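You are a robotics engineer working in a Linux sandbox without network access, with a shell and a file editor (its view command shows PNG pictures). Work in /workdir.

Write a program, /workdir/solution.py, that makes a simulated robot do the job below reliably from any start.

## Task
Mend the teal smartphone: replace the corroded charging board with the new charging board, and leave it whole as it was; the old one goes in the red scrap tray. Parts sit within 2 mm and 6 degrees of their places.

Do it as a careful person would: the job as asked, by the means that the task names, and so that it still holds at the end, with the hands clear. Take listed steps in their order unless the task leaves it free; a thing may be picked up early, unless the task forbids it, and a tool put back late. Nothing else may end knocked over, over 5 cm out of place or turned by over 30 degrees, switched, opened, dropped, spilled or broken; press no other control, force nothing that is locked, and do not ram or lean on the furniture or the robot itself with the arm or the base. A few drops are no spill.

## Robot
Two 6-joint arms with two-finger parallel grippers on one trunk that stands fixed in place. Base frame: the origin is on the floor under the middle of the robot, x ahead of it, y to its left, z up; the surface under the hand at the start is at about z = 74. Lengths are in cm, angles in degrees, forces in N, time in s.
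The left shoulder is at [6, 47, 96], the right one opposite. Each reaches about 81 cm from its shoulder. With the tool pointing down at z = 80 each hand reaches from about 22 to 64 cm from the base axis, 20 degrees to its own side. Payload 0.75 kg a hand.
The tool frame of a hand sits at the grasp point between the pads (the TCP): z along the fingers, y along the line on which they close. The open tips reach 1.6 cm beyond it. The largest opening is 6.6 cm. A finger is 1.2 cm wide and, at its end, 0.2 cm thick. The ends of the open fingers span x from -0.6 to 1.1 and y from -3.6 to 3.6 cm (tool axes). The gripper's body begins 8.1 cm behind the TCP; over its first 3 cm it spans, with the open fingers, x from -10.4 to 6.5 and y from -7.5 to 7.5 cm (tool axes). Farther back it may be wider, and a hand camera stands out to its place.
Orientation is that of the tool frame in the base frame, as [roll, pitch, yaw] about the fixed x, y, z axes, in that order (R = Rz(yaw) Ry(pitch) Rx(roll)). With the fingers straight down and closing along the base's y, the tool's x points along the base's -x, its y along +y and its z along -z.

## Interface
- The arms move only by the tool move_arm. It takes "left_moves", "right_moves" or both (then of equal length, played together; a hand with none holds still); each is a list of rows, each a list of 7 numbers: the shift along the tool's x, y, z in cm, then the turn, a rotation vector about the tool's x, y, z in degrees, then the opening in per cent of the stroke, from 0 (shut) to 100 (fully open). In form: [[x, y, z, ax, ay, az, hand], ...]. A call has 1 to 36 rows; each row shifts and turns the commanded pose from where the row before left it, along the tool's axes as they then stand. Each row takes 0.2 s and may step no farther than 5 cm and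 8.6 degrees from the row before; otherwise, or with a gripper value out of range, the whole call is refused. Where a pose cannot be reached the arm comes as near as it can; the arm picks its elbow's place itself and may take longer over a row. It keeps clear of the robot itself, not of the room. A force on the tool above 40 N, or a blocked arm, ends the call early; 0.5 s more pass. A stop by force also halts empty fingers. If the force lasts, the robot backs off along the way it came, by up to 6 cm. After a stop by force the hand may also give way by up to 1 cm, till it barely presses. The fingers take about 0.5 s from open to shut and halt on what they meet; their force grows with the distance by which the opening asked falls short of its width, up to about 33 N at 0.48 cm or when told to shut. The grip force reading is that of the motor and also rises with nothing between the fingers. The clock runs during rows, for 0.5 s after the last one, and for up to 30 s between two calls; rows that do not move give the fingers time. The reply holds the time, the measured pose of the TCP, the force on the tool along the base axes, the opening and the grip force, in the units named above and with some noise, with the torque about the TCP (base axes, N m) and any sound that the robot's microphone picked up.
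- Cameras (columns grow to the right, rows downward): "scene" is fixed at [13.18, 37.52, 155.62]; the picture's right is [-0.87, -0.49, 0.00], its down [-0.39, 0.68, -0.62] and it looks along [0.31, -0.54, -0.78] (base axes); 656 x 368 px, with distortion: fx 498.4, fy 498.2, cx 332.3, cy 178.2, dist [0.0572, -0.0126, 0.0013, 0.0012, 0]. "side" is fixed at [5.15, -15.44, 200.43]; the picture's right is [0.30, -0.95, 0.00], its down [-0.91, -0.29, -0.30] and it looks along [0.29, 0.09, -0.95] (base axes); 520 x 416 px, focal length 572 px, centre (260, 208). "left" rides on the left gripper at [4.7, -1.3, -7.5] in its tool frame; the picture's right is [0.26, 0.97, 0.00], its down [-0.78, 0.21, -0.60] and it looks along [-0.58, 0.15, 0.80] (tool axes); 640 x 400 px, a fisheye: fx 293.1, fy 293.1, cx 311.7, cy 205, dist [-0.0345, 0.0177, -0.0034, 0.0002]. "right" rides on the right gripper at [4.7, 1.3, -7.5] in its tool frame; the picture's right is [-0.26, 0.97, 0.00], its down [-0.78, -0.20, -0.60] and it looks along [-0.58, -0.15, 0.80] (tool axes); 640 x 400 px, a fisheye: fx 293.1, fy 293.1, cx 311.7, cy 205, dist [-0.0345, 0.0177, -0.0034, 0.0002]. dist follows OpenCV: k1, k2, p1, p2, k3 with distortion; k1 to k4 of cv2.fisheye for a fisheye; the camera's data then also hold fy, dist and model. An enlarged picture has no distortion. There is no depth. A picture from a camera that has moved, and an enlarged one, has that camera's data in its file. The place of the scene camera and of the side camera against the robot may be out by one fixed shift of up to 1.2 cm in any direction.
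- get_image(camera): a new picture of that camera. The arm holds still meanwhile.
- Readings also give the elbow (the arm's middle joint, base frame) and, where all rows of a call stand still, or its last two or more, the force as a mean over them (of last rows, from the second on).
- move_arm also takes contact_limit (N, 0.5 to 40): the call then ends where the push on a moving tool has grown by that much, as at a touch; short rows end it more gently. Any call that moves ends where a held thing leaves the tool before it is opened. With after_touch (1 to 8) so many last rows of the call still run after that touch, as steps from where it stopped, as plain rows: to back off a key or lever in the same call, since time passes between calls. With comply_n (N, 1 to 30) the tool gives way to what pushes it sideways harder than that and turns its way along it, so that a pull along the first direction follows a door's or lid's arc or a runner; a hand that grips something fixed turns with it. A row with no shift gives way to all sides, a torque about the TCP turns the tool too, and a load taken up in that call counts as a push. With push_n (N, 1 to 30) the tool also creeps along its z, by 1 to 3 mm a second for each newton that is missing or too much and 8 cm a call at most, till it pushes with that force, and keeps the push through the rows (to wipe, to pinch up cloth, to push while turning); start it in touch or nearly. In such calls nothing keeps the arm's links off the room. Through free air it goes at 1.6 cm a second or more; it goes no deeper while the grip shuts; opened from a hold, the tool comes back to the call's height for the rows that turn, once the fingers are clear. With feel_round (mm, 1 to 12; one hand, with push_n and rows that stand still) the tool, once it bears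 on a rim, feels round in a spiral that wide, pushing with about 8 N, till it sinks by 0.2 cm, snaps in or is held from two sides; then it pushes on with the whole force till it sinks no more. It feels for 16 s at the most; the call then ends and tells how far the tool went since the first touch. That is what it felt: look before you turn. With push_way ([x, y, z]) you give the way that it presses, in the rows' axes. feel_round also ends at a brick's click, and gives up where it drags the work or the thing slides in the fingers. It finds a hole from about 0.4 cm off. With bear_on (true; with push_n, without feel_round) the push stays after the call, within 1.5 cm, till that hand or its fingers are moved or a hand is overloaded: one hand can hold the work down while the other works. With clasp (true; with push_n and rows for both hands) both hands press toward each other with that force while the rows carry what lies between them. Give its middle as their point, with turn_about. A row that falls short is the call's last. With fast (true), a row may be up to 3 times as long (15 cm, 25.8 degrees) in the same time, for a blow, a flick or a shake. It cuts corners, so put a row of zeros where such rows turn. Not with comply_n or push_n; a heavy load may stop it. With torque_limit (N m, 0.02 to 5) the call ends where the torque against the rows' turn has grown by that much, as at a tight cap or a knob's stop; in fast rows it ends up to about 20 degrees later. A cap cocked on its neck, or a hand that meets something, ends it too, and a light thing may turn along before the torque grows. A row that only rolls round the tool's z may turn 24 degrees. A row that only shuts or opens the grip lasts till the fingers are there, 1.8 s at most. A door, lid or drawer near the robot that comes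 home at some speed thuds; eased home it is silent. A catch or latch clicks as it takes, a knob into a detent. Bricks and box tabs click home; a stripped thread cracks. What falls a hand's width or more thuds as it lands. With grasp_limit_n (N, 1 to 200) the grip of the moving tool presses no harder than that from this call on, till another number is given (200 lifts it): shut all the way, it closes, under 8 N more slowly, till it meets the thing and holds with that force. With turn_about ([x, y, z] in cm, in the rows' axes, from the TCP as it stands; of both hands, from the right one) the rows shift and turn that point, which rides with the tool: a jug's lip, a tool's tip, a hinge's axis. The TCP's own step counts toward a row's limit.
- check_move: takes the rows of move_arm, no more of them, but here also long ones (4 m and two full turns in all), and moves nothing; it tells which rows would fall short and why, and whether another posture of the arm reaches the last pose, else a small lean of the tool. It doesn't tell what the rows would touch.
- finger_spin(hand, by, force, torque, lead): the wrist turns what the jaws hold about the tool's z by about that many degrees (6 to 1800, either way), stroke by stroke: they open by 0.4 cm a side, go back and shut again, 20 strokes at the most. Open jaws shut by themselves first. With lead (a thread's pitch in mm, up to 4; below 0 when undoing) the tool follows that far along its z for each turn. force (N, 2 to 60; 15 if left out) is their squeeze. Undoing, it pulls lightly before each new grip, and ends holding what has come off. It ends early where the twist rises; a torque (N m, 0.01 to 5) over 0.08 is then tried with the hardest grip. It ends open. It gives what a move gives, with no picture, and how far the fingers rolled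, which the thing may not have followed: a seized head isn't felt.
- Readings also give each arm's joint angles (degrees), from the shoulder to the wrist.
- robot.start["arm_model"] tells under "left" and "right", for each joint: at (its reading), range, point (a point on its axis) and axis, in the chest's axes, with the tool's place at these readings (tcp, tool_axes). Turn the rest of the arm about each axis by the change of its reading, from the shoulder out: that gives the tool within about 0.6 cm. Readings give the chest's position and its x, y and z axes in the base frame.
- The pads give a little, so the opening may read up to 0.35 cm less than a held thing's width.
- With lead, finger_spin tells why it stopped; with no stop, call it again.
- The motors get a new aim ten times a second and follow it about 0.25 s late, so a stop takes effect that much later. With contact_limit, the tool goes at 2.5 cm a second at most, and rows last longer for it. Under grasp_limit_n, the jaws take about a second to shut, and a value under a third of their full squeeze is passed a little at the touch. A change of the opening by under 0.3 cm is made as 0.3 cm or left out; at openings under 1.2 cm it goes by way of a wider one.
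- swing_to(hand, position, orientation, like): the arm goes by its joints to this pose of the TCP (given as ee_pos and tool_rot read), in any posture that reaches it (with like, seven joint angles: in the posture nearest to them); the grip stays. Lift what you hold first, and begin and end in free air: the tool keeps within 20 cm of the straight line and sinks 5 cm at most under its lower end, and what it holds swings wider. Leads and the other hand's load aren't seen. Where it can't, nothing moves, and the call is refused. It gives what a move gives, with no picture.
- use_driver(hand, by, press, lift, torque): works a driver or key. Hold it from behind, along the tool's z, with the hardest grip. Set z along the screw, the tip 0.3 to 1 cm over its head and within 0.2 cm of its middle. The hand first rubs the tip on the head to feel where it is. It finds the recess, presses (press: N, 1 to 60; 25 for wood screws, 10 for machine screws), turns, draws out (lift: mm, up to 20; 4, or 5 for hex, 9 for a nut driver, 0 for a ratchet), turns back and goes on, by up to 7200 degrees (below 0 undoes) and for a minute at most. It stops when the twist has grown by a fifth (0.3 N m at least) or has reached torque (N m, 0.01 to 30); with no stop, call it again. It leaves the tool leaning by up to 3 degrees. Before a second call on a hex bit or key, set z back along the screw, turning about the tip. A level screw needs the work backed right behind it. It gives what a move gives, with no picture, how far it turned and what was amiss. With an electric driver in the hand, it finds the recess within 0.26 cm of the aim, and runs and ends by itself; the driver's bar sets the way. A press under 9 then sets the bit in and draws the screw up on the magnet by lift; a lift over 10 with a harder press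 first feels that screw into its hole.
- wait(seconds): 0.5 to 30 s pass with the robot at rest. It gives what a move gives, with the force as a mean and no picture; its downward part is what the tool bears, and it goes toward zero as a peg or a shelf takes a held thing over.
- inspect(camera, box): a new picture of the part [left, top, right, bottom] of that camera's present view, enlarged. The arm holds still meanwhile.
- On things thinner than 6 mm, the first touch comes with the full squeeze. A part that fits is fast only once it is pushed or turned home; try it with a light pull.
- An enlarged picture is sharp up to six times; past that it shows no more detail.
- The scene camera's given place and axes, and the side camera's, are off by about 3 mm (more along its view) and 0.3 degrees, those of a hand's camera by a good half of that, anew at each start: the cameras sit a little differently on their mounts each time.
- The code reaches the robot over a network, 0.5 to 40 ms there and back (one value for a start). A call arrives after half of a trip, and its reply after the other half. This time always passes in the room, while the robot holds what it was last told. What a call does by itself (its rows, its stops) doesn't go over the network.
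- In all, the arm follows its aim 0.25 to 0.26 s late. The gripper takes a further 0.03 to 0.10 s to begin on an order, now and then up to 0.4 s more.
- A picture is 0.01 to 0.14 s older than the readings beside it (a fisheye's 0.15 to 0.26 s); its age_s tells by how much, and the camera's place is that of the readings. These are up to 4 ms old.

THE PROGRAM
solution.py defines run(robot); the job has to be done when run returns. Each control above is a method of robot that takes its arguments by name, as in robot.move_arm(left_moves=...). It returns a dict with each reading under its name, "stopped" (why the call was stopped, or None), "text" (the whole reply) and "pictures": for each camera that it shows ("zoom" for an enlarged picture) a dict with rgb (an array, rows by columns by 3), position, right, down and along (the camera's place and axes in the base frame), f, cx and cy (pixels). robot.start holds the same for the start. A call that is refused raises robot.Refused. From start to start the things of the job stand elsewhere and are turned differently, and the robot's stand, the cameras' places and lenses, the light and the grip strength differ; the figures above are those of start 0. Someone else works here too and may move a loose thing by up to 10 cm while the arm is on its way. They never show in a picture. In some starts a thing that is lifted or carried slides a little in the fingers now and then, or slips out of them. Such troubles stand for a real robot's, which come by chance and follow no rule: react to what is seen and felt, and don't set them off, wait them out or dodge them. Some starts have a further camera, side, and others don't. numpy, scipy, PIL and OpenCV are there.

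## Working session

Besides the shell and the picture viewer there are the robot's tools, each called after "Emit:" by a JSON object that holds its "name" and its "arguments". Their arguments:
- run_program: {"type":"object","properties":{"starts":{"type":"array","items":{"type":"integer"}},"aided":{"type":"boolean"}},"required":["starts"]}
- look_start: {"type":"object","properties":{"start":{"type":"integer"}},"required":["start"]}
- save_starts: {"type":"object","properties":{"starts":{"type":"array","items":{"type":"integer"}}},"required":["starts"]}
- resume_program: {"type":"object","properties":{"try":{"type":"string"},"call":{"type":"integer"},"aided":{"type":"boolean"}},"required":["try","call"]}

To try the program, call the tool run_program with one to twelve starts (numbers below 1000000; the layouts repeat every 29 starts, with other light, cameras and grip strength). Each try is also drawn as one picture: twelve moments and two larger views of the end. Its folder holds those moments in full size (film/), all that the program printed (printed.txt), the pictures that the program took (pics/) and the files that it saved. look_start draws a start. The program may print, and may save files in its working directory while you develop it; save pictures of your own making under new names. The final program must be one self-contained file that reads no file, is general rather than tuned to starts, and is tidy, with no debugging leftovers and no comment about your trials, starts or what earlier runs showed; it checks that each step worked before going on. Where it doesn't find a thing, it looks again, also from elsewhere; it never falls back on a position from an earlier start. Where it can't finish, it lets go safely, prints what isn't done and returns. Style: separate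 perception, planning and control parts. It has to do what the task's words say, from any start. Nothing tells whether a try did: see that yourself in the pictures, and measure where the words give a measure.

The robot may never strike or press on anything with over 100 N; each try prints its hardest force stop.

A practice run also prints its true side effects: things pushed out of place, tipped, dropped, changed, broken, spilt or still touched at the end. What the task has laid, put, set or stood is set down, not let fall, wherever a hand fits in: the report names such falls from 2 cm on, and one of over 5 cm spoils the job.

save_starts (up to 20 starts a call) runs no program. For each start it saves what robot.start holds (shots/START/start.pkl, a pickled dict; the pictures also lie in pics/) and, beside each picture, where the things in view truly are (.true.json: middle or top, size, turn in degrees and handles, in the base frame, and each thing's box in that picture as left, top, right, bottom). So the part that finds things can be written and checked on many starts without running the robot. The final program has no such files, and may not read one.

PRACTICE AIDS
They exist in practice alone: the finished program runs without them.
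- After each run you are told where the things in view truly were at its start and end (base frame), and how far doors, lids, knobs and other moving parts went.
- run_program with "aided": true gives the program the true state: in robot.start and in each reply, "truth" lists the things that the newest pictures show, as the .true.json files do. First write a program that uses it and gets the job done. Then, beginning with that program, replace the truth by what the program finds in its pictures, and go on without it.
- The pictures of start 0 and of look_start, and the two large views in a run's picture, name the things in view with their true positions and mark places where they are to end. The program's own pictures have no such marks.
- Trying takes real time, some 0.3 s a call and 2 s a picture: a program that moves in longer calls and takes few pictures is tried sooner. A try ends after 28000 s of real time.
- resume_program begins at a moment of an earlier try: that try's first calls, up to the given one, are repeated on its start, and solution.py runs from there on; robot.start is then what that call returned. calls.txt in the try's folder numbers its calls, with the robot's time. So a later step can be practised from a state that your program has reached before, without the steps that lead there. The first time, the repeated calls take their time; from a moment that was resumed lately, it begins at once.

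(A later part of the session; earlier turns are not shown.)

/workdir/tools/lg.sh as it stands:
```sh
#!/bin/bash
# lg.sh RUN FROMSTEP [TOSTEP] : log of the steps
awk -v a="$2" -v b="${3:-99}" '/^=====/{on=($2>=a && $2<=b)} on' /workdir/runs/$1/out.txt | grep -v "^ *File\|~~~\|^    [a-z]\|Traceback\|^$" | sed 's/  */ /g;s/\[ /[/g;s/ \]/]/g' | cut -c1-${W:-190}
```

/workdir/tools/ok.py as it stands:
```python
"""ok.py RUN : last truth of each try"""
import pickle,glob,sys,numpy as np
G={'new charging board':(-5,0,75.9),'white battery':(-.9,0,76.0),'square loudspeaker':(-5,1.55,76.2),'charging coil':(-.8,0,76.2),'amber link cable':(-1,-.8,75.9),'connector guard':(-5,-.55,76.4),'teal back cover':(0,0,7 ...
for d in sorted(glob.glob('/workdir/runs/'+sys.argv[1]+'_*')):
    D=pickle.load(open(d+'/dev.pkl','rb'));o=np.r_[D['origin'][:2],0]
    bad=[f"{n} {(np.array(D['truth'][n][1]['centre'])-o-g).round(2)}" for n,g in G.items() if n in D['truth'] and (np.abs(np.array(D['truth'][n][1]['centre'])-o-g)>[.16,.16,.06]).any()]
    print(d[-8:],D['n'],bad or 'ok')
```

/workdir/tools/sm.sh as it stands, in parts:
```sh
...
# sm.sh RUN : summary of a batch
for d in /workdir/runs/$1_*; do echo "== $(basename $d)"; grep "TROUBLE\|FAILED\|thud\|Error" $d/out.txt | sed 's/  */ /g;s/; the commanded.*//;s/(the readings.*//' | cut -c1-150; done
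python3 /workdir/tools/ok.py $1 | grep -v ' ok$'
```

Emit:
{"name": "run_program", "arguments": {"starts": [2001,2006,2013,2014,2015,2016,2017,2018,2019,2020,2021,2022], "aided": true}}

```text
start 2001: the program ran to its end; ended at 805 s after 694 calls; force stops 0; side effects: none; picture: runs/042_start2001/film.png
truly, at the start (base frame, cm): new charging board middle [43.0, 8.0, 75.3], turned -90.0 degrees; smartphone frame middle [48.8, -4.5, 76.0], turned -90.0 degrees; teal back cover middle [48.8, -4.5, 76.3], turned -90.0 degrees; scrap top [34.6, -7.0, 74.4], turned -84.0 degrees; red scrap tray middle [34.6, -7.0, 75.1], turned -84.0 degrees; display module middle [45.5, -31.2, 75.3], turned -90.0 degrees; earpiece capsule middle [45.5, -37.3, 75.3], turned -90.0 degrees; round loudspeaker middle [56.0, -31.2, 75.4], turned -90.0 degrees; grey chassis middle [58.0, -39.0, 75.7], turned -90.0 degrees; rubber keypad middle [45.5, -48.0, 75.4], turned -90.0 degrees; smartphone leaflet middle [72.4, -6.9, 87.3], turned -93.0 degrees
truly, at the end (base frame, cm): new charging board middle [43.8, -4.5, 75.9], turned -90.0 degrees; white battery middle [47.9, -4.5, 76.0], turned -90.0 degrees; square loudspeaker middle [43.8, -3.0, 76.2], turned -90.0 degrees; smartphone frame middle [48.8, -4.5, 76.0], turned -90.0 degrees; connector guard middle [43.8, -5.1, 76.4], turned -89.0 degrees; teal back cover middle [48.8, -4.5, 76.3], turned -90.0 degrees; corroded charging board middle [34.5, -7.2, 74.6], turned -90.0 degrees; scrap top [34.6, -7.0, 74.4], turned -84.0 degrees; earpiece capsule middle [45.5, -37.3, 75.3], turned -90.0 degrees; white torch lamp middle [45.5, -42.0, 75.4], turned -90.0 degrees; display module middle [45.5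, -31.2, 75.3], turned -90.0 degrees; rubber keypad middle [45.5, -48.0, 75.4], turned -90.0 degrees; round loudspeaker middle [56.0, -31.2, 75.4], turned -90.0 degrees; grey chassis middle [58.0, -39.0, 75.7], turned -90.0 degrees; front housing middle [58.0, -48.0, 75.6], turned -90.0 degrees; red scrap tray middle [34.6, -7.0, 75.1], turned -84.0 degrees
Trying again: the fingers do not come down beside the link cable.
Trying again: the back cover is not where it was.

start 2006: the program ran to its end; ended at 815 s after 738 calls; force stops 0; side effects: none; picture: runs/042_start2006/film.png
truly, at the start (base frame, cm): new charging board middle [43.0, 8.0, 75.3], turned -90.0 degrees; smartphone frame middle [48.8, -4.5, 76.0], turned -90.0 degrees; teal back cover middle [48.8, -4.5, 76.3], turned -90.0 degrees; scrap top [53.5, 9.5, 74.4], turned -90.0 degrees; display module middle [45.5, -31.2, 75.3], turned -90.0 degrees; earpiece capsule middle [45.5, -37.3, 75.3], turned -90.0 degrees; round loudspeaker middle [56.0, -31.2, 75.4], turned -90.0 degrees; white torch lamp middle [45.5, -42.0, 75.4], turned -90.0 degrees; red scrap tray middle [53.5, 9.5, 75.1], turned -90.0 degrees; grey chassis middle [58.0, -39.0, 75.7], turned -90.0 degrees; rubber keypad middle [45.5, -48.0, 75.4], turned -90.0 degrees; smartphone leaflet middle [73.9, -4.7, 87.3], turned -88.0 degrees
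truly, at the end (base frame, cm): new charging board middle [43.8, -4.5, 75.9], turned -90.0 degrees; white battery middle [47.9, -4.5, 76.0], turned -90.0 degrees; square loudspeaker middle [43.8, -2.9, 76.2], turned -89.0 degrees; charging coil middle [48.0, -4.5, 76.2], turned -90.0 degrees; smartphone frame middle [48.8, -4.5, 76.0], turned -90.0 degrees; amber link cable middle [47.8, -5.3, 75.9], turned -89.0 degrees; connector guard middle [43.8, -5.0, 76.4], turned -89.0 degrees; teal back cover middle [48.8, -4.5, 76.3], turned -90.0 degrees; corroded charging board middle [55.0, 11.3, 74.6], turned -120.0 degrees; scrap top [53.5, 9.5, 74.4], turned -90.0 degrees; earpiece capsule middle [45.5, -37.3, 75.3], turned -90.0 degrees; white torch lamp middle [45.5, -42.0, 75.4], turned -90.0 degrees; display module middle [45.5, -31.2, 75.3], turned -90.0 degrees; rubber keypad middle [45.5, -48.0, 75.4], turned -90.0 degrees; round loudspeaker middle [56.0, -31.2, 75.4], turned -90.0 degrees; grey chassis middle [58.0, -39.0, 75.7], turned -90.0 degrees
Trying again: the back cover is not where it was.
Trying again: the back cover did not drop into its seat.

start 2013: the program ran to its end; ended at 684 s after 617 calls; force stops 0; side effects: none; picture: runs/042_start2013/film.png
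truly, at the start (base frame, cm): new charging board middle [43.0, 18.0, 75.3], turned -90.0 degrees; smartphone frame middle [48.8, 5.5, 76.0], turned -90.0 degrees; teal back cover middle [48.8, 5.5, 76.3], turned -90.0 degrees; scrap top [53.5, 19.5, 74.4], turned -90.0 degrees; red scrap tray middle [53.5, 19.5, 75.1], turned -90.0 degrees; display module middle [45.5, -21.2, 75.3], turned -90.0 degrees; earpiece capsule middle [45.5, -27.3, 75.3], turned -90.0 degrees; smartphone leaflet middle [70.3, 3.8, 87.3], turned -91.0 degrees; round loudspeaker middle [56.0, -21.2, 75.4], turned -90.0 degrees
truly, at the end (base frame, cm): new charging board middle [43.8, 5.5, 75.9], turned -90.0 degrees; white battery middle [47.9, 5.5, 76.0], turned -90.0 degrees; square loudspeaker middle [43.8, 7.1, 76.2], turned -89.0 degrees; charging coil middle [48.0, 5.6, 76.2], turned -90.0 degrees; smartphone frame middle [48.8, 5.5, 76.0], turned -90.0 degrees; amber link cable middle [47.9, 4.7, 75.9], turned -90.0 degrees; connector guard middle [43.8, 4.9, 76.4], turned -90.0 degrees; teal back cover middle [48.8, 5.5, 76.3], turned -90.0 degrees; corroded charging board middle [53.6, 19.4, 74.6], turned -89.0 degrees; scrap top [53.6, 19.5, 74.4], turned -90.0 degrees; rubber keypad middle [45.5, -38.0, 75.4], turned -90.0 degrees; white torch lamp middle [45.5, -32.0, 75.4], turned -90.0 degrees; earpiece capsule middle [45.5, -27.3, 75.3], turned -90.0 degrees; display module middle [45.5, -21.2, 75.3], turned -90.0 degrees; front housing middle [58.0, -38.0, 75.6], turned -90.0 degrees; grey chassis middle [58.0, -29.0, 75.7], turned -90.0 degrees

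start 2014: the program ran to its end; ended at 768 s after 667 calls; force stops 0; side effects: none; picture: runs/042_start2014/film.png
truly, at the start (base frame, cm): new charging board middle [38.0, 13.0, 75.3], turned -90.0 degrees; smartphone frame middle [43.8, 0.5, 76.0], turned -90.0 degrees; teal back cover middle [43.8, 0.5, 76.3], turned -90.0 degrees; scrap top [28.0, 9.1, 74.4], turned 33.0 degrees; red scrap tray middle [28.0, 9.1, 75.1], turned 33.0 degrees; display module middle [40.5, -26.2, 75.3], turned -90.0 degrees; earpiece capsule middle [40.5, -32.3, 75.3], turned -90.0 degrees; round loudspeaker middle [51.0, -26.2, 75.4], turned -90.0 degrees; white torch lamp middle [40.5, -37.0, 75.4], turned -90.0 degrees; grey chassis middle [53.0, -34.0, 75.7], turned -90.0 degrees; rubber keypad middle [40.5, -43.0, 75.4], turned -90.0 degrees; smartphone leaflet middle [71.2, -6.0, 87.3], turned -84.0 degrees; front housing middle [53.0, -43.0, 75.6], turned -90.0 degrees
truly, at the end (base frame, cm): new charging board middle [38.8, 0.5, 75.9], turned -90.0 degrees; white battery middle [42.9, 0.5, 76.0], turned -90.0 degrees; square loudspeaker middle [38.8, 2.0, 76.2], turned -90.0 degrees; charging coil middle [43.0, 0.5, 76.2], turned -90.0 degrees; smartphone frame middle [43.8, 0.5, 76.0], turned -90.0 degrees; amber link cable middle [42.8, -0.3, 75.9], turned -89.0 degrees; connector guard middle [38.8, -0.1, 76.4], turned -90.0 degrees; teal back cover middle [43.8, 0.5, 76.3], turned -90.0 degrees; corroded charging board middle [28.0, 9.0, 74.6], turned -119.0 degrees; scrap top [28.0, 9.1, 74.4], turned 33.0 degrees; white torch lamp middle [40.5, -37.0, 75.4], turned -90.0 degrees; earpiece capsule middle [40.5, -32.3, 75.3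], turned -90.0 degrees; rubber keypad middle [40.5, -43.0, 75.4], turned -90.0 degrees; display module middle [40.5, -26.2, 75.3], turned -90.0 degrees; grey chassis middle [53.0, -34.0, 75.7], turned -90.0 degrees; round loudspeaker middle [51.0, -26.2, 75.4], turned -90.0 degrees
Trying again: the back cover is not where it was.
Trying again: the right arm stopped short of a pose out of its reach.
Trying again: the right arm stopped short of a pose out of its reach.
Trying again: the right arm stopped short of a pose out of its reach.

start 2015: the program ran to its end; ended at 854 s after 719 calls; force stops 1, the hardest at 40 N; side effects: none; picture: runs/042_start2015/film.png
truly, at the start (base frame, cm): new charging board middle [38.0, 18.0, 75.3], turned -90.0 degrees; smartphone frame middle [43.8, 5.5, 76.0], turned -90.0 degrees; teal back cover middle [43.8, 5.5, 76.3], turned -90.0 degrees; scrap top [48.5, 19.5, 74.4], turned -90.0 degrees; red scrap tray middle [48.5, 19.5, 75.1], turned -90.0 degrees; display module middle [40.5, -21.2, 75.3], turned -90.0 degrees; round loudspeaker middle [51.0, -21.2, 75.4], turned -90.0 degrees; grey chassis middle [53.0, -29.0, 75.7], turned -90.0 degrees; rubber keypad middle [40.5, -38.0, 75.4], turned -90.0 degrees
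truly, at the end (base frame, cm): new charging board middle [38.8, 5.5, 75.9], turned -90.0 degrees; white battery middle [42.9, 5.5, 76.0], turned -90.0 degrees; square loudspeaker middle [38.8, 7.1, 76.2], turned -91.0 degrees; charging coil middle [43.0, 5.5, 76.2], turned -90.0 degrees; smartphone frame middle [43.8, 5.5, 76.0], turned -90.0 degrees; connector guard middle [38.8, 5.0, 76.4], turned -90.0 degrees; teal back cover middle [43.8, 5.5, 76.3], turned -90.0 degrees; corroded charging board middle [48.1, 19.6, 74.6], turned -90.0 degrees; scrap top [48.5, 19.5, 74.4], turned -90.0 degrees; rubber keypad middle [40.5, -38.0, 75.4], turned -90.0 degrees; white torch lamp middle [40.5, -32.0, 75.4], turned -90.0 degrees; earpiece capsule middle [40.5, -27.3, 75.3], turned -90.0 degrees; display module middle [40.5, -21.2, 75.3], turned -90.0 degrees; front housing middle [53.0, -38.0, 75.6], turned -90.0 degrees; grey chassis middle [53.0, -29.0, 75.7], turned -90.0 degrees; round loudspeaker middle [51.0, -21.2, 75.4], turned -90.0 degrees
Trying again: the left arm stopped in row 14 (left hand): the held thing left the tool; the commanded pose is now the measured one.
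Trying again: the left arm stopped in row 3 (left hand): the force on the tool passed its limit at 40 N (the readings are from after the stop); the commanded pose is now the measured one.

start 2016: the program ran to its end; ended at 662 s after 586 calls; force stops 0; side effects: none; picture: runs/042_start2016/film.png
truly, at the start (base frame, cm): new charging board middle [43.0, 3.0, 75.3], turned -90.0 degrees; smartphone frame middle [48.8, -9.5, 76.0], turned -90.0 degrees; teal back cover middle [48.8, -9.5, 76.3], turned -90.0 degrees; scrap top [34.7, 3.1, 74.4], turned -91.0 degrees; red scrap tray middle [34.7, 3.1, 75.1], turned -91.0 degrees; display module middle [45.5, -36.2, 75.3], turned -90.0 degrees; earpiece capsule middle [45.5, -42.3, 75.3], turned -90.0 degrees; round loudspeaker middle [56.0, -36.2, 75.4], turned -90.0 degrees; white torch lamp middle [45.5, -47.0, 75.4], turned -90.0 degrees; grey chassis middle [58.0, -44.0, 75.7], turned -90.0 degrees; rubber keypad middle [45.5, -53.0, 75.4], turned -90.0 degrees; smartphone leaflet middle [74.7, -17.3, 87.3], turned -81.0 degrees
truly, at the end (base frame, cm): new charging board middle [43.8, -9.5, 75.9], turned -90.0 degrees; smartphone frame middle [48.8, -9.5, 76.0], turned -90.0 degrees; teal back cover middle [48.8, -9.5, 76.3], turned -90.0 degrees; corroded charging board middle [35.5, 4.4, 74.6], turned -89.0 degrees; scrap top [34.7, 3.1, 74.4], turned -91.0 degrees; display module middle [45.5, -36.2, 75.3], turned -90.0 degrees; earpiece capsule middle [45.5, -42.3, 75.3], turned -90.0 degrees; white torch lamp middle [45.5, -47.0, 75.4], turned -90.0 degrees; rubber keypad middle [45.5, -53.0, 75.4], turned -90.0 degrees; round loudspeaker middle [56.0, -36.2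, 75.4], turned -90.0 degrees; grey chassis middle [58.0, -44.0, 75.7], turned -90.0 degrees; front housing middle [58.0, -53.0, 75.6], turned -90.0 degrees; red scrap tray middle [34.7, 3.1, 75.1], turned -91.0 degrees
Trying again: the loudspeaker is not where it was.

start 2017: the program ran to its end; ended at 774 s after 683 calls; force stops 0; side effects: none; picture: runs/042_start2017/film.png
truly, at the start (base frame, cm): new charging board middle [43.0, 8.1, 75.3], turned -88.0 degrees; smartphone frame middle [48.8, -4.5, 76.0], turned -90.0 degrees; teal back cover middle [48.8, -4.5, 76.3], turned -90.0 degrees; scrap top [53.5, 9.5, 74.4], turned -90.0 degrees; display module middle [45.5, -31.2, 75.3], turned -90.0 degrees; red scrap tray middle [53.5, 9.5, 75.1], turned -90.0 degrees; earpiece capsule middle [45.5, -37.3, 75.3], turned -90.0 degrees; round loudspeaker middle [56.0, -31.2, 75.4], turned -90.0 degrees; white torch lamp middle [45.5, -42.0, 75.4], turned -90.0 degrees; smartphone leaflet middle [73.9, -7.6, 87.3], turned -100.0 degrees; grey chassis middle [58.0, -39.0, 75.7], turned -90.0 degrees; rubber keypad middle [45.5, -48.0, 75.4], turned -90.0 degrees
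truly, at the end (base frame, cm): new charging board middle [43.8, -4.5, 75.9], turned -90.0 degrees; white battery middle [47.9, -4.5, 76.0], turned -90.0 degrees; square loudspeaker middle [43.8, -3.0, 76.2], turned -90.0 degrees; charging coil middle [48.0, -4.6, 76.2], turned -90.0 degrees; smartphone frame middle [48.8, -4.5, 76.0], turned -90.0 degrees; amber link cable middle [47.8, -5.3, 75.9], turned -90.0 degrees; connector guard middle [43.8, -5.0, 76.4], turned -89.0 degrees; teal back cover middle [48.8, -4.5, 76.3], turned -90.0 degrees; corroded charging board middle [54.4, 11.2, 74.6], turned -180.0 degrees; scrap top [53.5, 9.5, 74.4], turned -90.0 degrees; earpiece capsule middle [45.5, -37.3, 75.3], turned -90.0 degrees; white torch lamp middle [45.5, -42.0, 75.4], turned -90.0 degrees; display module middle [45.5, -31.2, 75.3], turned -90.0 degrees; rubber keypad middle [45.5, -48.0, 75.4], turned -90.0 degrees; round loudspeaker middle [56.0, -31.2, 75.4], turned -90.0 degrees; grey chassis middle [58.0, -39.0, 75.7], turned -90.0 degrees
Trying again: the battery did not drop into its seat.
Trying again: the charging coil is not where it was.

start 2018: the program ran to its end; ended at 615 s after 541 calls; force stops 0; side effects: none; picture: runs/042_start2018/film.png
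truly, at the start (base frame, cm): new charging board middle [38.0, 13.0, 75.3], turned -90.0 degrees; smartphone frame middle [43.8, 0.5, 76.0], turned -90.0 degrees; teal back cover middle [43.8, 0.5, 76.3], turned -90.0 degrees; scrap top [48.5, 14.5, 74.4], turned -90.0 degrees; display module middle [40.5, -26.2, 75.3], turned -90.0 degrees; earpiece capsule middle [40.5, -32.3, 75.3], turned -90.0 degrees; round loudspeaker middle [51.0, -26.2, 75.4], turned -90.0 degrees; white torch lamp middle [40.5, -37.0, 75.4], turned -90.0 degrees; red scrap tray middle [48.5, 14.5, 75.1], turned -90.0 degrees; grey chassis middle [53.0, -34.0, 75.7], turned -90.0 degrees; smartphone leaflet middle [69.2, -2.8, 87.3], turned -87.0 degrees; rubber keypad middle [40.5, -43.0, 75.4], turned -90.0 degrees
truly, at the end (base frame, cm): new charging board middle [38.8, 0.5, 75.9], turned -90.0 degrees; white battery middle [42.9, 0.5, 76.0], turned -89.0 degrees; square loudspeaker middle [38.8, 2.0, 76.2], turned -90.0 degrees; charging coil middle [43.0, 0.5, 76.2], turned -90.0 degrees; smartphone frame middle [43.8, 0.5, 76.0], turned -90.0 degrees; amber link cable middle [42.8, -0.3, 75.9], turned -90.0 degrees; connector guard middle [38.8, -0.1, 76.4], turned -90.0 degrees; teal back cover middle [43.8, 0.5, 76.3], turned -90.0 degrees; corroded charging board middle [48.3, 14.6, 74.6], turned -90.0 degrees; scrap top [48.5, 14.5, 74.4], turned -90.0 degrees; white torch lamp middle [40.5, -37.0, 75.4], turned -90.0 degrees; rubber keypad middle [40.5, -43.0, 75.4], turned -90.0 degrees; earpiece capsule middle [40.5, -32.3, 75.3], turned -90.0 degrees; display module middle [40.5, -26.2, 75.3], turned -90.0 degrees; grey chassis middle [53.0, -34.0, 75.7], turned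 -90.0 degrees; front housing middle [53.0, -43.0, 75.6], turned -90.0 degrees

start 2019: the program ran to its end; ended at 837 s after 760 calls; force stops 3, the hardest at 40 N; side effects: none; picture: runs/042_start2019/film.png
truly, at the start (base frame, cm): new charging board middle [38.0, 13.0, 75.3], turned -90.0 degrees; smartphone frame middle [43.8, 0.5, 76.0], turned -90.0 degrees; teal back cover middle [43.8, 0.5, 76.3], turned -90.0 degrees; scrap top [49.7, 12.4, 74.4], turned -112.0 degrees; display module middle [40.5, -26.2, 75.3], turned -90.0 degrees; round loudspeaker middle [51.0, -26.2, 75.4], turned -90.0 degrees; earpiece capsule middle [40.5, -32.3, 75.3], turned -90.0 degrees; red scrap tray middle [49.7, 12.4, 75.1], turned -112.0 degrees; white torch lamp middle [40.5, -37.0, 75.4], turned -90.0 degrees; grey chassis middle [53.0, -34.0, 75.7], turned -90.0 degrees; smartphone leaflet middle [72.1, -3.2, 87.3], turned -84.0 degrees; rubber keypad middle [40.5, -43.0, 75.4], turned -90.0 degrees
truly, at the end (base frame, cm): new charging board middle [38.8, 0.5, 75.9], turned -90.0 degrees; white battery middle [42.9, 0.5, 76.0], turned -90.0 degrees; square loudspeaker middle [38.8, 2.1, 76.2], turned -90.0 degrees; charging coil middle [43.0, 0.5, 76.2], turned -90.0 degrees; smartphone frame middle [43.8, 0.5, 76.0], turned -90.0 degrees; amber link cable middle [42.8, -0.3, 75.9], turned -90.0 degrees; teal back cover middle [43.8, 0.5, 76.3], turned -90.0 degrees; corroded charging board middle [49.8, 12.2, 74.6], turned -119.0 degrees; scrap top [49.8, 12.3, 74.4], turned -112.0 degrees; white torch lamp middle [40.5, -37.0, 75.4], turned -90.0 degrees; rubber keypad middle [40.5, -43.0, 75.4], turned -90.0 degrees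; earpiece capsule middle [40.5, -32.3, 75.3], turned -90.0 degrees; display module middle [40.5, -26.2, 75.3], turned -90.0 degrees; grey chassis middle [53.0, -34.0, 75.7], turned -90.0 degrees; front housing middle [53.0, -43.0, 75.6], turned -90.0 degrees; round loudspeaker middle [51.0, -26.2, 75.4], turned -90.0 degrees
Trying again: the back cover did not snap home.
Trying again: the back cover did not snap home.

start 2020: the program ran to its end; ended at 747 s after 672 calls; force stops 0; side effects: none; picture: runs/042_start2020/film.png
truly, at the start (base frame, cm): new charging board middle [43.0, 3.0, 75.3], turned -90.0 degrees; smartphone frame middle [48.8, -9.5, 76.0], turned -90.0 degrees; teal back cover middle [48.8, -9.5, 76.3], turned -90.0 degrees; scrap top [52.5, 6.2, 74.4], turned -94.0 degrees; display module middle [45.5, -36.2, 75.3], turned -90.0 degrees; round loudspeaker middle [56.0, -36.2, 75.4], turned -90.0 degrees; earpiece capsule middle [45.5, -42.3, 75.3], turned -90.0 degrees; white torch lamp middle [45.5, -47.0, 75.4], turned -90.0 degrees; grey chassis middle [58.0, -44.0, 75.7], turned -90.0 degrees; rubber keypad middle [45.5, -53.0, 75.4], turned -90.0 degrees; smartphone leaflet middle [75.5, -13.4, 87.3], turned -72.0 degrees; front housing middle [58.0, -53.0, 75.6], turned -90.0 degrees; red scrap tray middle [52.5, 6.2, 75.1], turned -94.0 degrees
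truly, at the end (base frame, cm): new charging board middle [43.8, -9.5, 75.9], turned -90.0 degrees; white battery middle [47.9, -9.5, 76.0], turned -90.0 degrees; square loudspeaker middle [43.8, -8.0, 76.2], turned -90.0 degrees; charging coil middle [48.0, -9.5, 76.2], turned -90.0 degrees; smartphone frame middle [48.8, -9.5, 76.0], turned -90.0 degrees; amber link cable middle [47.8, -10.3, 75.9], turned -90.0 degrees; connector guard middle [43.8, -10.0, 76.4], turned -89.0 degrees; teal back cover middle [48.8, -9.5, 76.3], turned -90.0 degrees; corroded charging board middle [54.0, 9.2, 74.6], turned -180.0 degrees; scrap top [52.5, 6.2, 74.4], turned -94.0 degrees; display module middle [45.5, -36.2, 75.3], turned -90.0 degrees; earpiece capsule middle [45.5, -42.3, 75.3], turned -90.0 degrees; white torch lamp middle [45.5, -47.0, 75.4], turned -90.0 degrees; rubber keypad middle [45.5, -53.0, 75.4], turned -90.0 degrees; round loudspeaker middle [56.0, -36.2, 75.4], turned -90.0 degrees; grey chassis middle [58.0, -44.0, 75.7], turned -90.0 degrees
Trying again: the right arm stopped in row 3 (right hand): the held thing left the tool; the commanded pose is now the measured one.

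start 2021: the program ran to its end; ended at 762 s after 675 calls; force stops 0; side effects: none; picture: runs/042_start2021/film.png
truly, at the start (base frame, cm): new charging board middle [48.0, -2.0, 75.3], turned -90.0 degrees; smartphone frame middle [53.8, -14.5, 76.0], turned -90.0 degrees; teal back cover middle [53.8, -14.5, 76.3], turned -90.0 degrees; scrap top [57.2, -2.6, 74.4], turned 174.0 degrees; display module middle [50.5, -41.2, 75.3], turned -90.0 degrees; earpiece capsule middle [50.5, -47.3, 75.3], turned -90.0 degrees; round loudspeaker middle [61.0, -41.2, 75.4], turned -90.0 degrees; red scrap tray middle [57.2, -2.6, 75.1], turned 174.0 degrees; white torch lamp middle [50.5, -52.0, 75.4], turned -90.0 degrees; grey chassis middle [63.0, -49.0, 75.7], turned -90.0 degrees; rubber keypad middle [50.5, -58.0, 75.4], turned -90.0 degrees; front housing middle [63.0, -58.0, 75.6], turned -90.0 degrees
truly, at the end (base frame, cm): new charging board middle [48.8, -14.5, 75.9], turned -90.0 degrees; smartphone frame middle [53.8, -14.5, 76.0], turned -90.0 degrees; teal back cover middle [53.8, -14.5, 76.3], turned -90.0 degrees; corroded charging board middle [55.5, -0.9, 74.6], turned -29.0 degrees; scrap top [57.4, -2.5, 74.4], turned 174.0 degrees; display module middle [50.5, -41.2, 75.3], turned -90.0 degrees; earpiece capsule middle [50.5, -47.3, 75.3], turned -90.0 degrees; white torch lamp middle [50.5, -52.0, 75.4], turned -90.0 degrees; rubber keypad middle [50.5, -58.0, 75.4], turned -90.0 degrees; round loudspeaker middle [61.0, -41.2, 75.4], turned -90.0 degrees; grey chassis middle [63.0, -49.0, 75.7], turned -90.0 degrees; front housing middle [63.0, -58.0, 75.6], turned -90.0 degrees
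Trying again: the fingers do not come down beside the link cable.
Trying again: the fingers do not come down beside the link cable.

start 2022: the program ran to its end; ended at 748 s after 672 calls; force stops 0; side effects: none; picture: runs/042_start2022/film.png
truly, at the start (base frame, cm): new charging board middle [43.0, 8.0, 75.3], turned -90.0 degrees; smartphone frame middle [48.8, -4.5, 76.0], turned -90.0 degrees; teal back cover middle [48.8, -4.5, 76.3], turned -90.0 degrees; scrap top [53.5, 9.5, 74.4], turned -90.0 degrees; red scrap tray middle [53.5, 9.5, 75.1], turned -90.0 degrees; display module middle [45.5, -31.2, 75.3], turned -90.0 degrees
truly, at the end (base frame, cm): new charging board middle [43.8, -4.5, 75.9], turned -90.0 degrees; white battery middle [47.9, -4.5, 76.0], turned -90.0 degrees; square loudspeaker middle [43.8, -3.0, 76.2], turned -90.0 degrees; charging coil middle [48.0, -4.5, 76.2], turned -90.0 degrees; smartphone frame middle [48.8, -4.5, 76.0], turned -90.0 degrees; amber link cable middle [47.8, -5.3, 75.9], turned -89.0 degrees; connector guard middle [43.8, -5.1, 76.4], turned -90.0 degrees; teal back cover middle [48.8, -4.5, 76.3], turned -89.0 degrees; corroded charging board middle [52.3, 10.9, 74.6], turned -89.0 degrees; scrap top [53.5, 9.5, 74.4], turned -90.0 degrees; earpiece capsule middle [45.5, -37.3, 75.3], turned -90.0 degrees; white torch lamp middle [45.5, -42.0, 75.4], turned -90.0 degrees; display module middle [45.5, -31.2, 75.3], turned -90.0 degrees; rubber keypad middle [45.5, -48.0, 75.4], turned -90.0 degrees; round loudspeaker middle [56.0, -31.2, 75.4], turned -90.0 degrees; grey chassis middle [58.0, -39.0, 75.7], turned -90.0 degrees
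```

```bash
cd /workdir; python3 tools/ok.py 042 | grep -v ' ok$'; for s in 2001 2021; do echo "#### $s"; grep -B14 "come down beside" runs/042_start$s/out.txt | sed 's/  */ /g' | cut -c1-150 | tail -26; done; echo "#### 2014"; grep -B4 "TROUBLE.*out of its reach" runs/042_start2014/out.txt | sed 's/  */ /g' | cut -c1-200
```

```text
#### 2001
311 lift 0.45 [-0.05 -0.15 0.2 ]
312 lift 1.0 [-0.01 -0.12 0.83]
316 seat new board [ 0.13 -0.03 -0.08 0.41 0.17 0.32] ~ [-0.04 0.09 2.58]
319 seat new board [ 0.13 -0.03 -0.08 0.45 0.22 0.32] ~ [-0.08 -0.02 0.64]
326 seat new board [ 0.13 -0.02 -0.08 0.51 0.22 0.31] ~ [-0.02 -0.04 0.24] ~ [-0.01 -0.02 0.44]
333 side 180.0 1 [-0.02 0.02 0.04] 0.55 0.1
336 side 90.0 2 [-0.01 0.04 0.1 ] 0.42 0.51
336 check new board True 0.0 ~ [-0.02 0.04 0.03]
 T new -5,0,0.5 y0 t0 z0.3
===== 9 fit the link cable call 336 real 702 cpu 52
340 resembles link cable 0.94
345 resembles link cable 0.9
345 pick link cable 0.71 [-0.07 0.12 -0.74] | r tip [-14.87 -21.98 -0.65] F [ 3. 3. -3.] gap 2.77 off [-0. 0.5]
347 touch 0.33 | r tip [-14.9 -22.11 -1.26] F [-5. -1. 21.] gap 2.72 off [1.7 0.1]
348 TROUBLE the fingers do not come down beside the link cable
#### 2021
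248 lift 1.0 [-0.11 -0.22 0.7 ]
252 seat new board [ 0.09 -0. -0.03 0.13 -0.05 0.67] ~ [-0.01 -0.08 2.37]
256 seat new board [ 0.09 -0. -0.03 0.16 -0. 0.81] ~ [-0.05 -0.05 0.78]
263 seat new board [ 0.09 -0.01 -0.03 0.17 0.03 0.74] ~ [-0.02 0.03 0.34] ~ [-0.06 0.09 0.34]
268 seat new board [ 0.09 -0.01 -0.03 0.2 0.06 0.75] ~ [0.01 0.01 0.36] ~ [ 0.03 -0.07 0.39]
275 side 180.0 1 [-0.06 0.02 0.04] 0.12 0.06
278 side -90.0 2 [-0.06 -0.02 0.05] -0.07 0.37
278 check new board True 0.0 ~ [-0.04 0.01 0. ]
 T new -5,0,0.5 y0 t0 z0.3
===== 9 fit the link cable call 278 real 587 cpu 45
282 resembles link cable 0.92
288 resembles link cable 0.92
288 pick link cable 0.71 [-0.03 -0. -0.63] | r tip [-15.7 6.1 -0.71] F [ 6. 9. -4.] gap 1.92 off [-0.9 0.1]
290 touch 0.34 | r tip [-15.7 6.12 -1.2 ] F [-3. -3. 14.] gap 1.92 off [1.5 0.1]
291 TROUBLE the fingers do not come down beside the link cable
300 drag link cable [-2.6 1.5 0. ] | r tip [-19.66 5.76 -1.41] F [-10. -12. 11.] gap 0.0 off [1.2 0.2]
301 dragged | r tip [-21.96 7.23 -1.4 ] F [ 5. 3. -0.] gap 0.0 off [-0.6 0.5]
308 search link cable [-24. 8. 7.] yaw 180.0 0.84 [-21.75 7.62 -1.15] 0.91 [-20.85 8.45 -1.54] yaw -1.5
 T cable -21.6,7.3,-1.2 y-1 t0 z-1.4
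312 resembles link cable 0.94
317 resembles link cable 0.92
317 pick link cable 0.71 [-0.06 0.04 -0.64] | r tip [-17.77 7.47 -0.81] F [-2. -4. -1.] gap 2.81 off [-0.5 -0.2]
320 touch 0.42 | r tip [-17.71 7.53 -1.23] F [-2. -3. 16.] gap 2.75 off [1.5 0.2]
321 TROUBLE the fingers do not come down beside the link cable
#### 2014
537 calibrate 0.93 [-0.19 -0.14 -0.26]
543 resembles back cover 0.87
548 resembles back cover 0.89
548 pick back cover 1.07 [-0.12 -0.05 -1. ] | r tip [-19.63 -10.93 -0.14] F [ 6. 9. -4.] gap 6.59 off [-1. 0.5]
549 TROUBLE the right arm stopped short of a pose out of its reach
553 resembles back cover 0.74
557 resembles back cover 0.71
557 pick back cover 1.07 [ 0.04 -0.03 -1.11] | r tip [-19.45 -11.05 0.08] F [-4. -6. 6.] gap 6.59 off [ 0.8 -0.2]
558 TROUBLE the right arm stopped short of a pose out of its reach
562 resembles back cover 0.87
568 resembles back cover 0.88
568 pick back cover 1.07 [-0.04 0.01 -1.06] | r tip [-19.54 -10.91 0.03] F [ 1. -2. -4.] gap 6.59 off [-0.5 -0.4]
569 TROUBLE the right arm stopped short of a pose out of its reach
```

```bash
cd /workdir; W=150 tools/lg.sh 042_start2019 14 14 | grep -v "misfit\|resembles" | head -90
```

```text
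===== 14 fit the back cover call 557 real 1094 cpu 55
565 pick back cover 1.07 [-0.01 0.06 -1.15] | l tip [-14.72 1.62 0.22] F [-4. 6. 0.] gap 6.56 off [-0.5 -0.2]
568 touch -0.04 | l tip [-14.74 1.69 -1.27] F [-9. 13. 15.] gap 6.54 off [1.6 0.1]
571 eased 0.03 [0.08 0.01 0.26] | l tip [-14.79 1.65 -1.24] F [3. -5. -5.] gap 6.56 off [-1.1 0.2]
572 grip 15 0 1.4 [-0.09 0.06 0.22] | l tip [-14.74 1.49 -1.2] F [6. -12. -0.] gap 5.71 off [-1.2 0.3]
573 lift 0.45 [0.01 0.06 0.45]
574 lift 1.0 [-0.01 -0.04 1.05]
578 fit#322 FRAME r0.1 0.34/59 [-0. -0.01 0.] [0. 0. 0.] 0.0s
578 seat back cover [0.15 -0. 0.17 0.16 0.81 0.03] ~ [-0.03 -0.01 2.55]
582 fit#327 FRAME r0.1 0.28/54 [0. -0. 0.] [0. 0. 0.] 0.1s
582 seat back cover [0.15 -0. 0.18 0.19 0.79 0.] ~ [-0. -0.09 0.85]
589 fit#331 FRAME r0.1 0.22/18 [0. -0. 0.] [-0. 0. 0.] 0.0s
589 seat back cover [0.15 -0. 0.18 0.16 0.78 -0.01] ~ [-0.12 0.17 0.37]
596 fit#335 FRAME r0.1 0.22/51 [0.01 -0. 0.] [0. 0. 0.] 0.0s
596 seat back cover [0.15 -0. 0.18 0.15 0.77 -0.01] ~ [-0.04 0.05 0.41] ~ [-0.12 0.12 0.41]
601 fit#339 FRAME r0.1 0.26/54 [0. -0. 0.] [-0. 0. 0.] 0.0s
601 seat back cover [0.15 -0. 0.18 0.15 0.77 -0.] ~ [0.03 0.01 0.45] ~ [0.01 0.07 0.49]
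608 side 180.0 1 [0.1 -0.03 0.14] -0.16 1.26
608 check back cover True 0.0 ~ [0.1 -0.03 0.14]
 T cover 0,0,1.1 y0 t1 z0.6 | coil -0.8,0.1,1 y0 t4 z0.5
612 fit#348 FRAME r0.1 0.45/167 [0.01 0.01 0.] [0. 0. -0.1] 0.1s
614 press 15 [0. -0.1 0.18] | l tip [0.3 -0.1 1.69] F [-8. 11. 7.] gap 0.0 off [0.9 0.3]
615 bear 1.5 | l tip [0.35 -0.13 1.61] F [9. -14. 17.] gap 0.0 off [1.6 0.7]
616 bear 2.1 | l tip [0.35 -0.13 1.6] F [10. -16. 20.] gap 0.0 off [2.2 0.9]
617 bear 2.7 | l tip [0.35 -0.11 1.61] F [-7. 9. 21.] gap 0.0 off [2.8 1.2]
618 bear 3.3 | l tip [0.35 -0.12 1.6] F [2. -6. 27.] gap 0.0 off [3.3 1.5]
619 bear 3.9 | l tip [0.35 -0.11 1.59] F [-11. 12. 28.] gap 0.0 off [3.9 1.7]
620 bear 4.5 | l tip [0.36 -0.11 1.58] F [-3. 2. 33.] gap 0.0 off [4.5 1.9]
620 pressed [0.07 -0.11 0.07]
625 fit#351 FRAME r0.1 0.50/171 [0. 0. 0.] [0. 0. -0.1] 0.1s
628 press 15 [-0.02 -0.01 0.09] | l tip [0.28 -0.01 1.6] F [-1. 1. 8.] gap 0.0 off [0.9 0.5]
629 bear 1.5 | l tip [0.3 0.01 1.53] F [5. -9. 16.] gap 0.0 off [1.6 1.]
630 bear 2.1 | l tip [0.3 0.02 1.52] F [-10. 13. 17.] gap 0.0 off [2.2 1.2]
631 bear 2.7 | l tip [0.31 0.01 1.51] F [9. -14. 24.] gap 0.0 off [2.8 1.4]
632 bear 3.3 | l tip [0.31 0.02 1.51] F [8. -12. 27.] gap 0.0 off [3.4 1.6]
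633 bear 3.9 | l tip [0.32 0.02 1.51] F [3. -6. 30.] gap 0.0 off [4.1 1.6]
634 bear 4.5 | l tip [0.33 0.02 1.51] F [1. -2. 34.] gap 0.0 off [4.7 1.9]
634 pressed [0.03 0.02 -0.]
635 TROUBLE the back cover did not snap home
645 pick back cover 1.07 [-0.09 -0.12 -1.12] | l tip [-1.26 -0.07 2.15] F [3. -4. 5.] gap 6.59 off [0.2 0.7]
648 pick back cover 0.0 [0.02 -0.07 0.08] | l tip [-1.38 -0.04 0.96] F [4. -5. 4.] gap 6.59 off [0.4 0.5]
653 pick back cover 0.0 [-0. -0.04 -0.11] | l tip [-1.36 -0.01 1.15] F [-8. 10. -3.] gap 6.59 off [-1.3 0.5]
657 pick back cover 0.0 [-0.02 -0.02 -0.04] | l tip [-1.34 0.01 1.08] F [3. -6. -1.] gap 6.59 off [-0.7 0.6]
658 relaxed [-0. -0.01 0.02]
659 grip 15 0 0.8 [0.02 -0. 0.05] | l tip [-1.38 0.03 0.99] F [8. -10. 0.] gap 5.71 off [-0.8 0.3]
660 lift 0.45 [-0.11 0.1 0.17]
661 lift 1.0 [-0.17 0.19 0.65]
664 fit#377 FRAME r0.1 0.33/60 [-0. -0.01 0.] [0. 0. 0.] 0.1s
664 seat back cover [0.04 0. 0.05 -0.06 0.06 0.05] ~ [-0.19 0.17 2.58]
668 fit#382 FRAME r0.1 0.25/52 [0. -0. 0.] [0. 0. 0.] 0.0s
668 seat back cover [0.04 0. 0.05 -0.15 -0.02 0.04] ~ [-0.04 -0.01 0.81]
671 seat back cover [0.04 0. 0.05 -0.18 -0.02 0.04] ~ [0.04 0.01 0.28] ~ [0.07 0.02 0.27]
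678 side 180.0 1 [0.09 -0.01 0.14] -0.17 1.29
678 check back cover True 0.0 ~ [0.09 -0.01 0.14]
 T coil -0.9,0.2,1 y0 t4 z0.5
682 fit#396 FRAME r0.1 0.47/170 [0.01 0.01 0.] [0. 0. -0.1] 0.1s
685 press 15 [-0.13 0.11 0.15] | l tip [0.16 0.11 1.67] F [-1. 1. 6.] gap 0.0 off [0.8 0.5]
686 bear 1.5 | l tip [0.21 0.11 1.61] F [6. -9. 15.] gap 0.0 off [1.6 1.3]
687 bear 2.1 | l tip [0.22 0.11 1.59] F [10. -16. 19.] gap 0.0 off [2.3 1.2]
688 bear 2.7 | l tip [0.22 0.12 1.6] F [-9. 13. 21.] gap 0.0 off [2.8 1.6]
689 bear 3.3 | l tip [0.24 0.12 1.58] F [7. -14. 28.] gap 0.0 off [3.5 1.7]
690 bear 3.9 | l tip [0.24 0.12 1.59] F [-1. 0. 29.] gap 0.0 off [4.1 1.7]
691 !! ['stopped in row 3 (left hand): the force on the tool passed its limit at 40 N (the readings are from after the stop); the commanded pose is no
691 bear 4.5 | l tip [0.29 0.14 1.74] F [-4. 7. 1.] gap 0.0 off [0. -0.]
691 pressed [-0.01 0.14 0.22]
696 fit#400 FRAME r0.1 0.25/170 [0. 0.01 0.] [0. 0. -0.] 0.1s
699 press 15 [-0.08 0.15 0.16] | l tip [0.21 0.15 1.67] F [-7. 10. 8.] gap 0.0 off [1.4 -0.1]
700 bear 1.5 | l tip [0.24 0.14 1.63] F [11. -16. 16.] gap 0.0 off [2.2 0.5]
701 bear 2.1 | l tip [0.24 0.16 1.63] F [5. -6. 19.] gap 0.0 off [2.7 0.9]
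702 bear 2.7 | l tip [0.25 0.16 1.59] F [11. -17. 24.] gap 0.0 off [3.4 0.8]
703 bear 3.3 | l tip [0.25 0.17 1.59] F [2. -3. 27.] gap 0.0 off [4. 1.1]
704 !! ['stopped in row 3 (left hand): the force on the tool passed its limit at 40 N (the readings are from after the stop); the commanded pose is no
704 bear 3.9 | l tip [0.24 0.13 1.66] F [-4. 6. 1.] gap 0.0 off [0. -0.]
704 pressed [-0.06 0.13 0.15]
705 TROUBLE the back cover did not snap home
713 pick back cover 1.07 [0.06 -0.13 -1.12] | l tip [-1.34 -0.08 2.15] F [3. -4. 5.] gap 6.59 off [1.1 -0.2]
716 pick back cover 1.07 [0.06 0.04 -1.08] | l tip [-1.34 0.1 2.11] F [-4. 6. 1.] gap 6.59 off [0.3 0.1]
719 pick back cover 0.0 [0.02 -0.03 0.08] | l tip [-1.32 0.02 0.95] F [-2. 1. 5.] gap 6.59 off [0.6 0.6]
723 fit#419 FRAME r0.1 0.33/60 [0. -0.01 0.] [0. 0. 0.] 0.1s
723 pick back cover 0.0 [-0.09 -0.09 -0.02] | l tip [-1.25 -0.03 1.05] F [3. -7. -4.] gap 6.59 off [-1. -0.1]
724 relaxed [-0.12 -0.13 -0.01]
725 grip 15 0 0.8 [-0.12 -0.08 -0.02] | l tip [-1.22 -0.03 1.05] F [6. -9. -0.] gap 5.73 off [-0.7 -0.1]
726 lift 0.45 [-0.11 0.09 0.31]
727 lift 1.0 [-0.02 0.03 0.91]
730 fit#424 FRAME r0.1 0.36/115 [-0. -0.01 0.] [-0. 0. 0.1] 0.0s
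730 seat back cover [-0.12 -0.01 0.01 0.62 0.27 0.68] ~ [-0.08 0.32 2.76]
734 fit#428 FRAME r0.1 0.35/62 [-0.01 -0.01 0.] [0. 0. 0.] 0.0s
734 seat back cover [-0.12 -0.01 0.01 0.63 0.24 0.64] ~ [0.15 0.07 0.91]
737 fit#432 FRAME r0.1 0.20/51 [0. -0. 0.] [0. 0. -0.] 0.0s
737 seat back cover [-0.12 -0.01 0.01 0.65 0.25 0.61] ~ [-0.02 0.03 0.35] ~ [0.01 -0.01 0.24]
```

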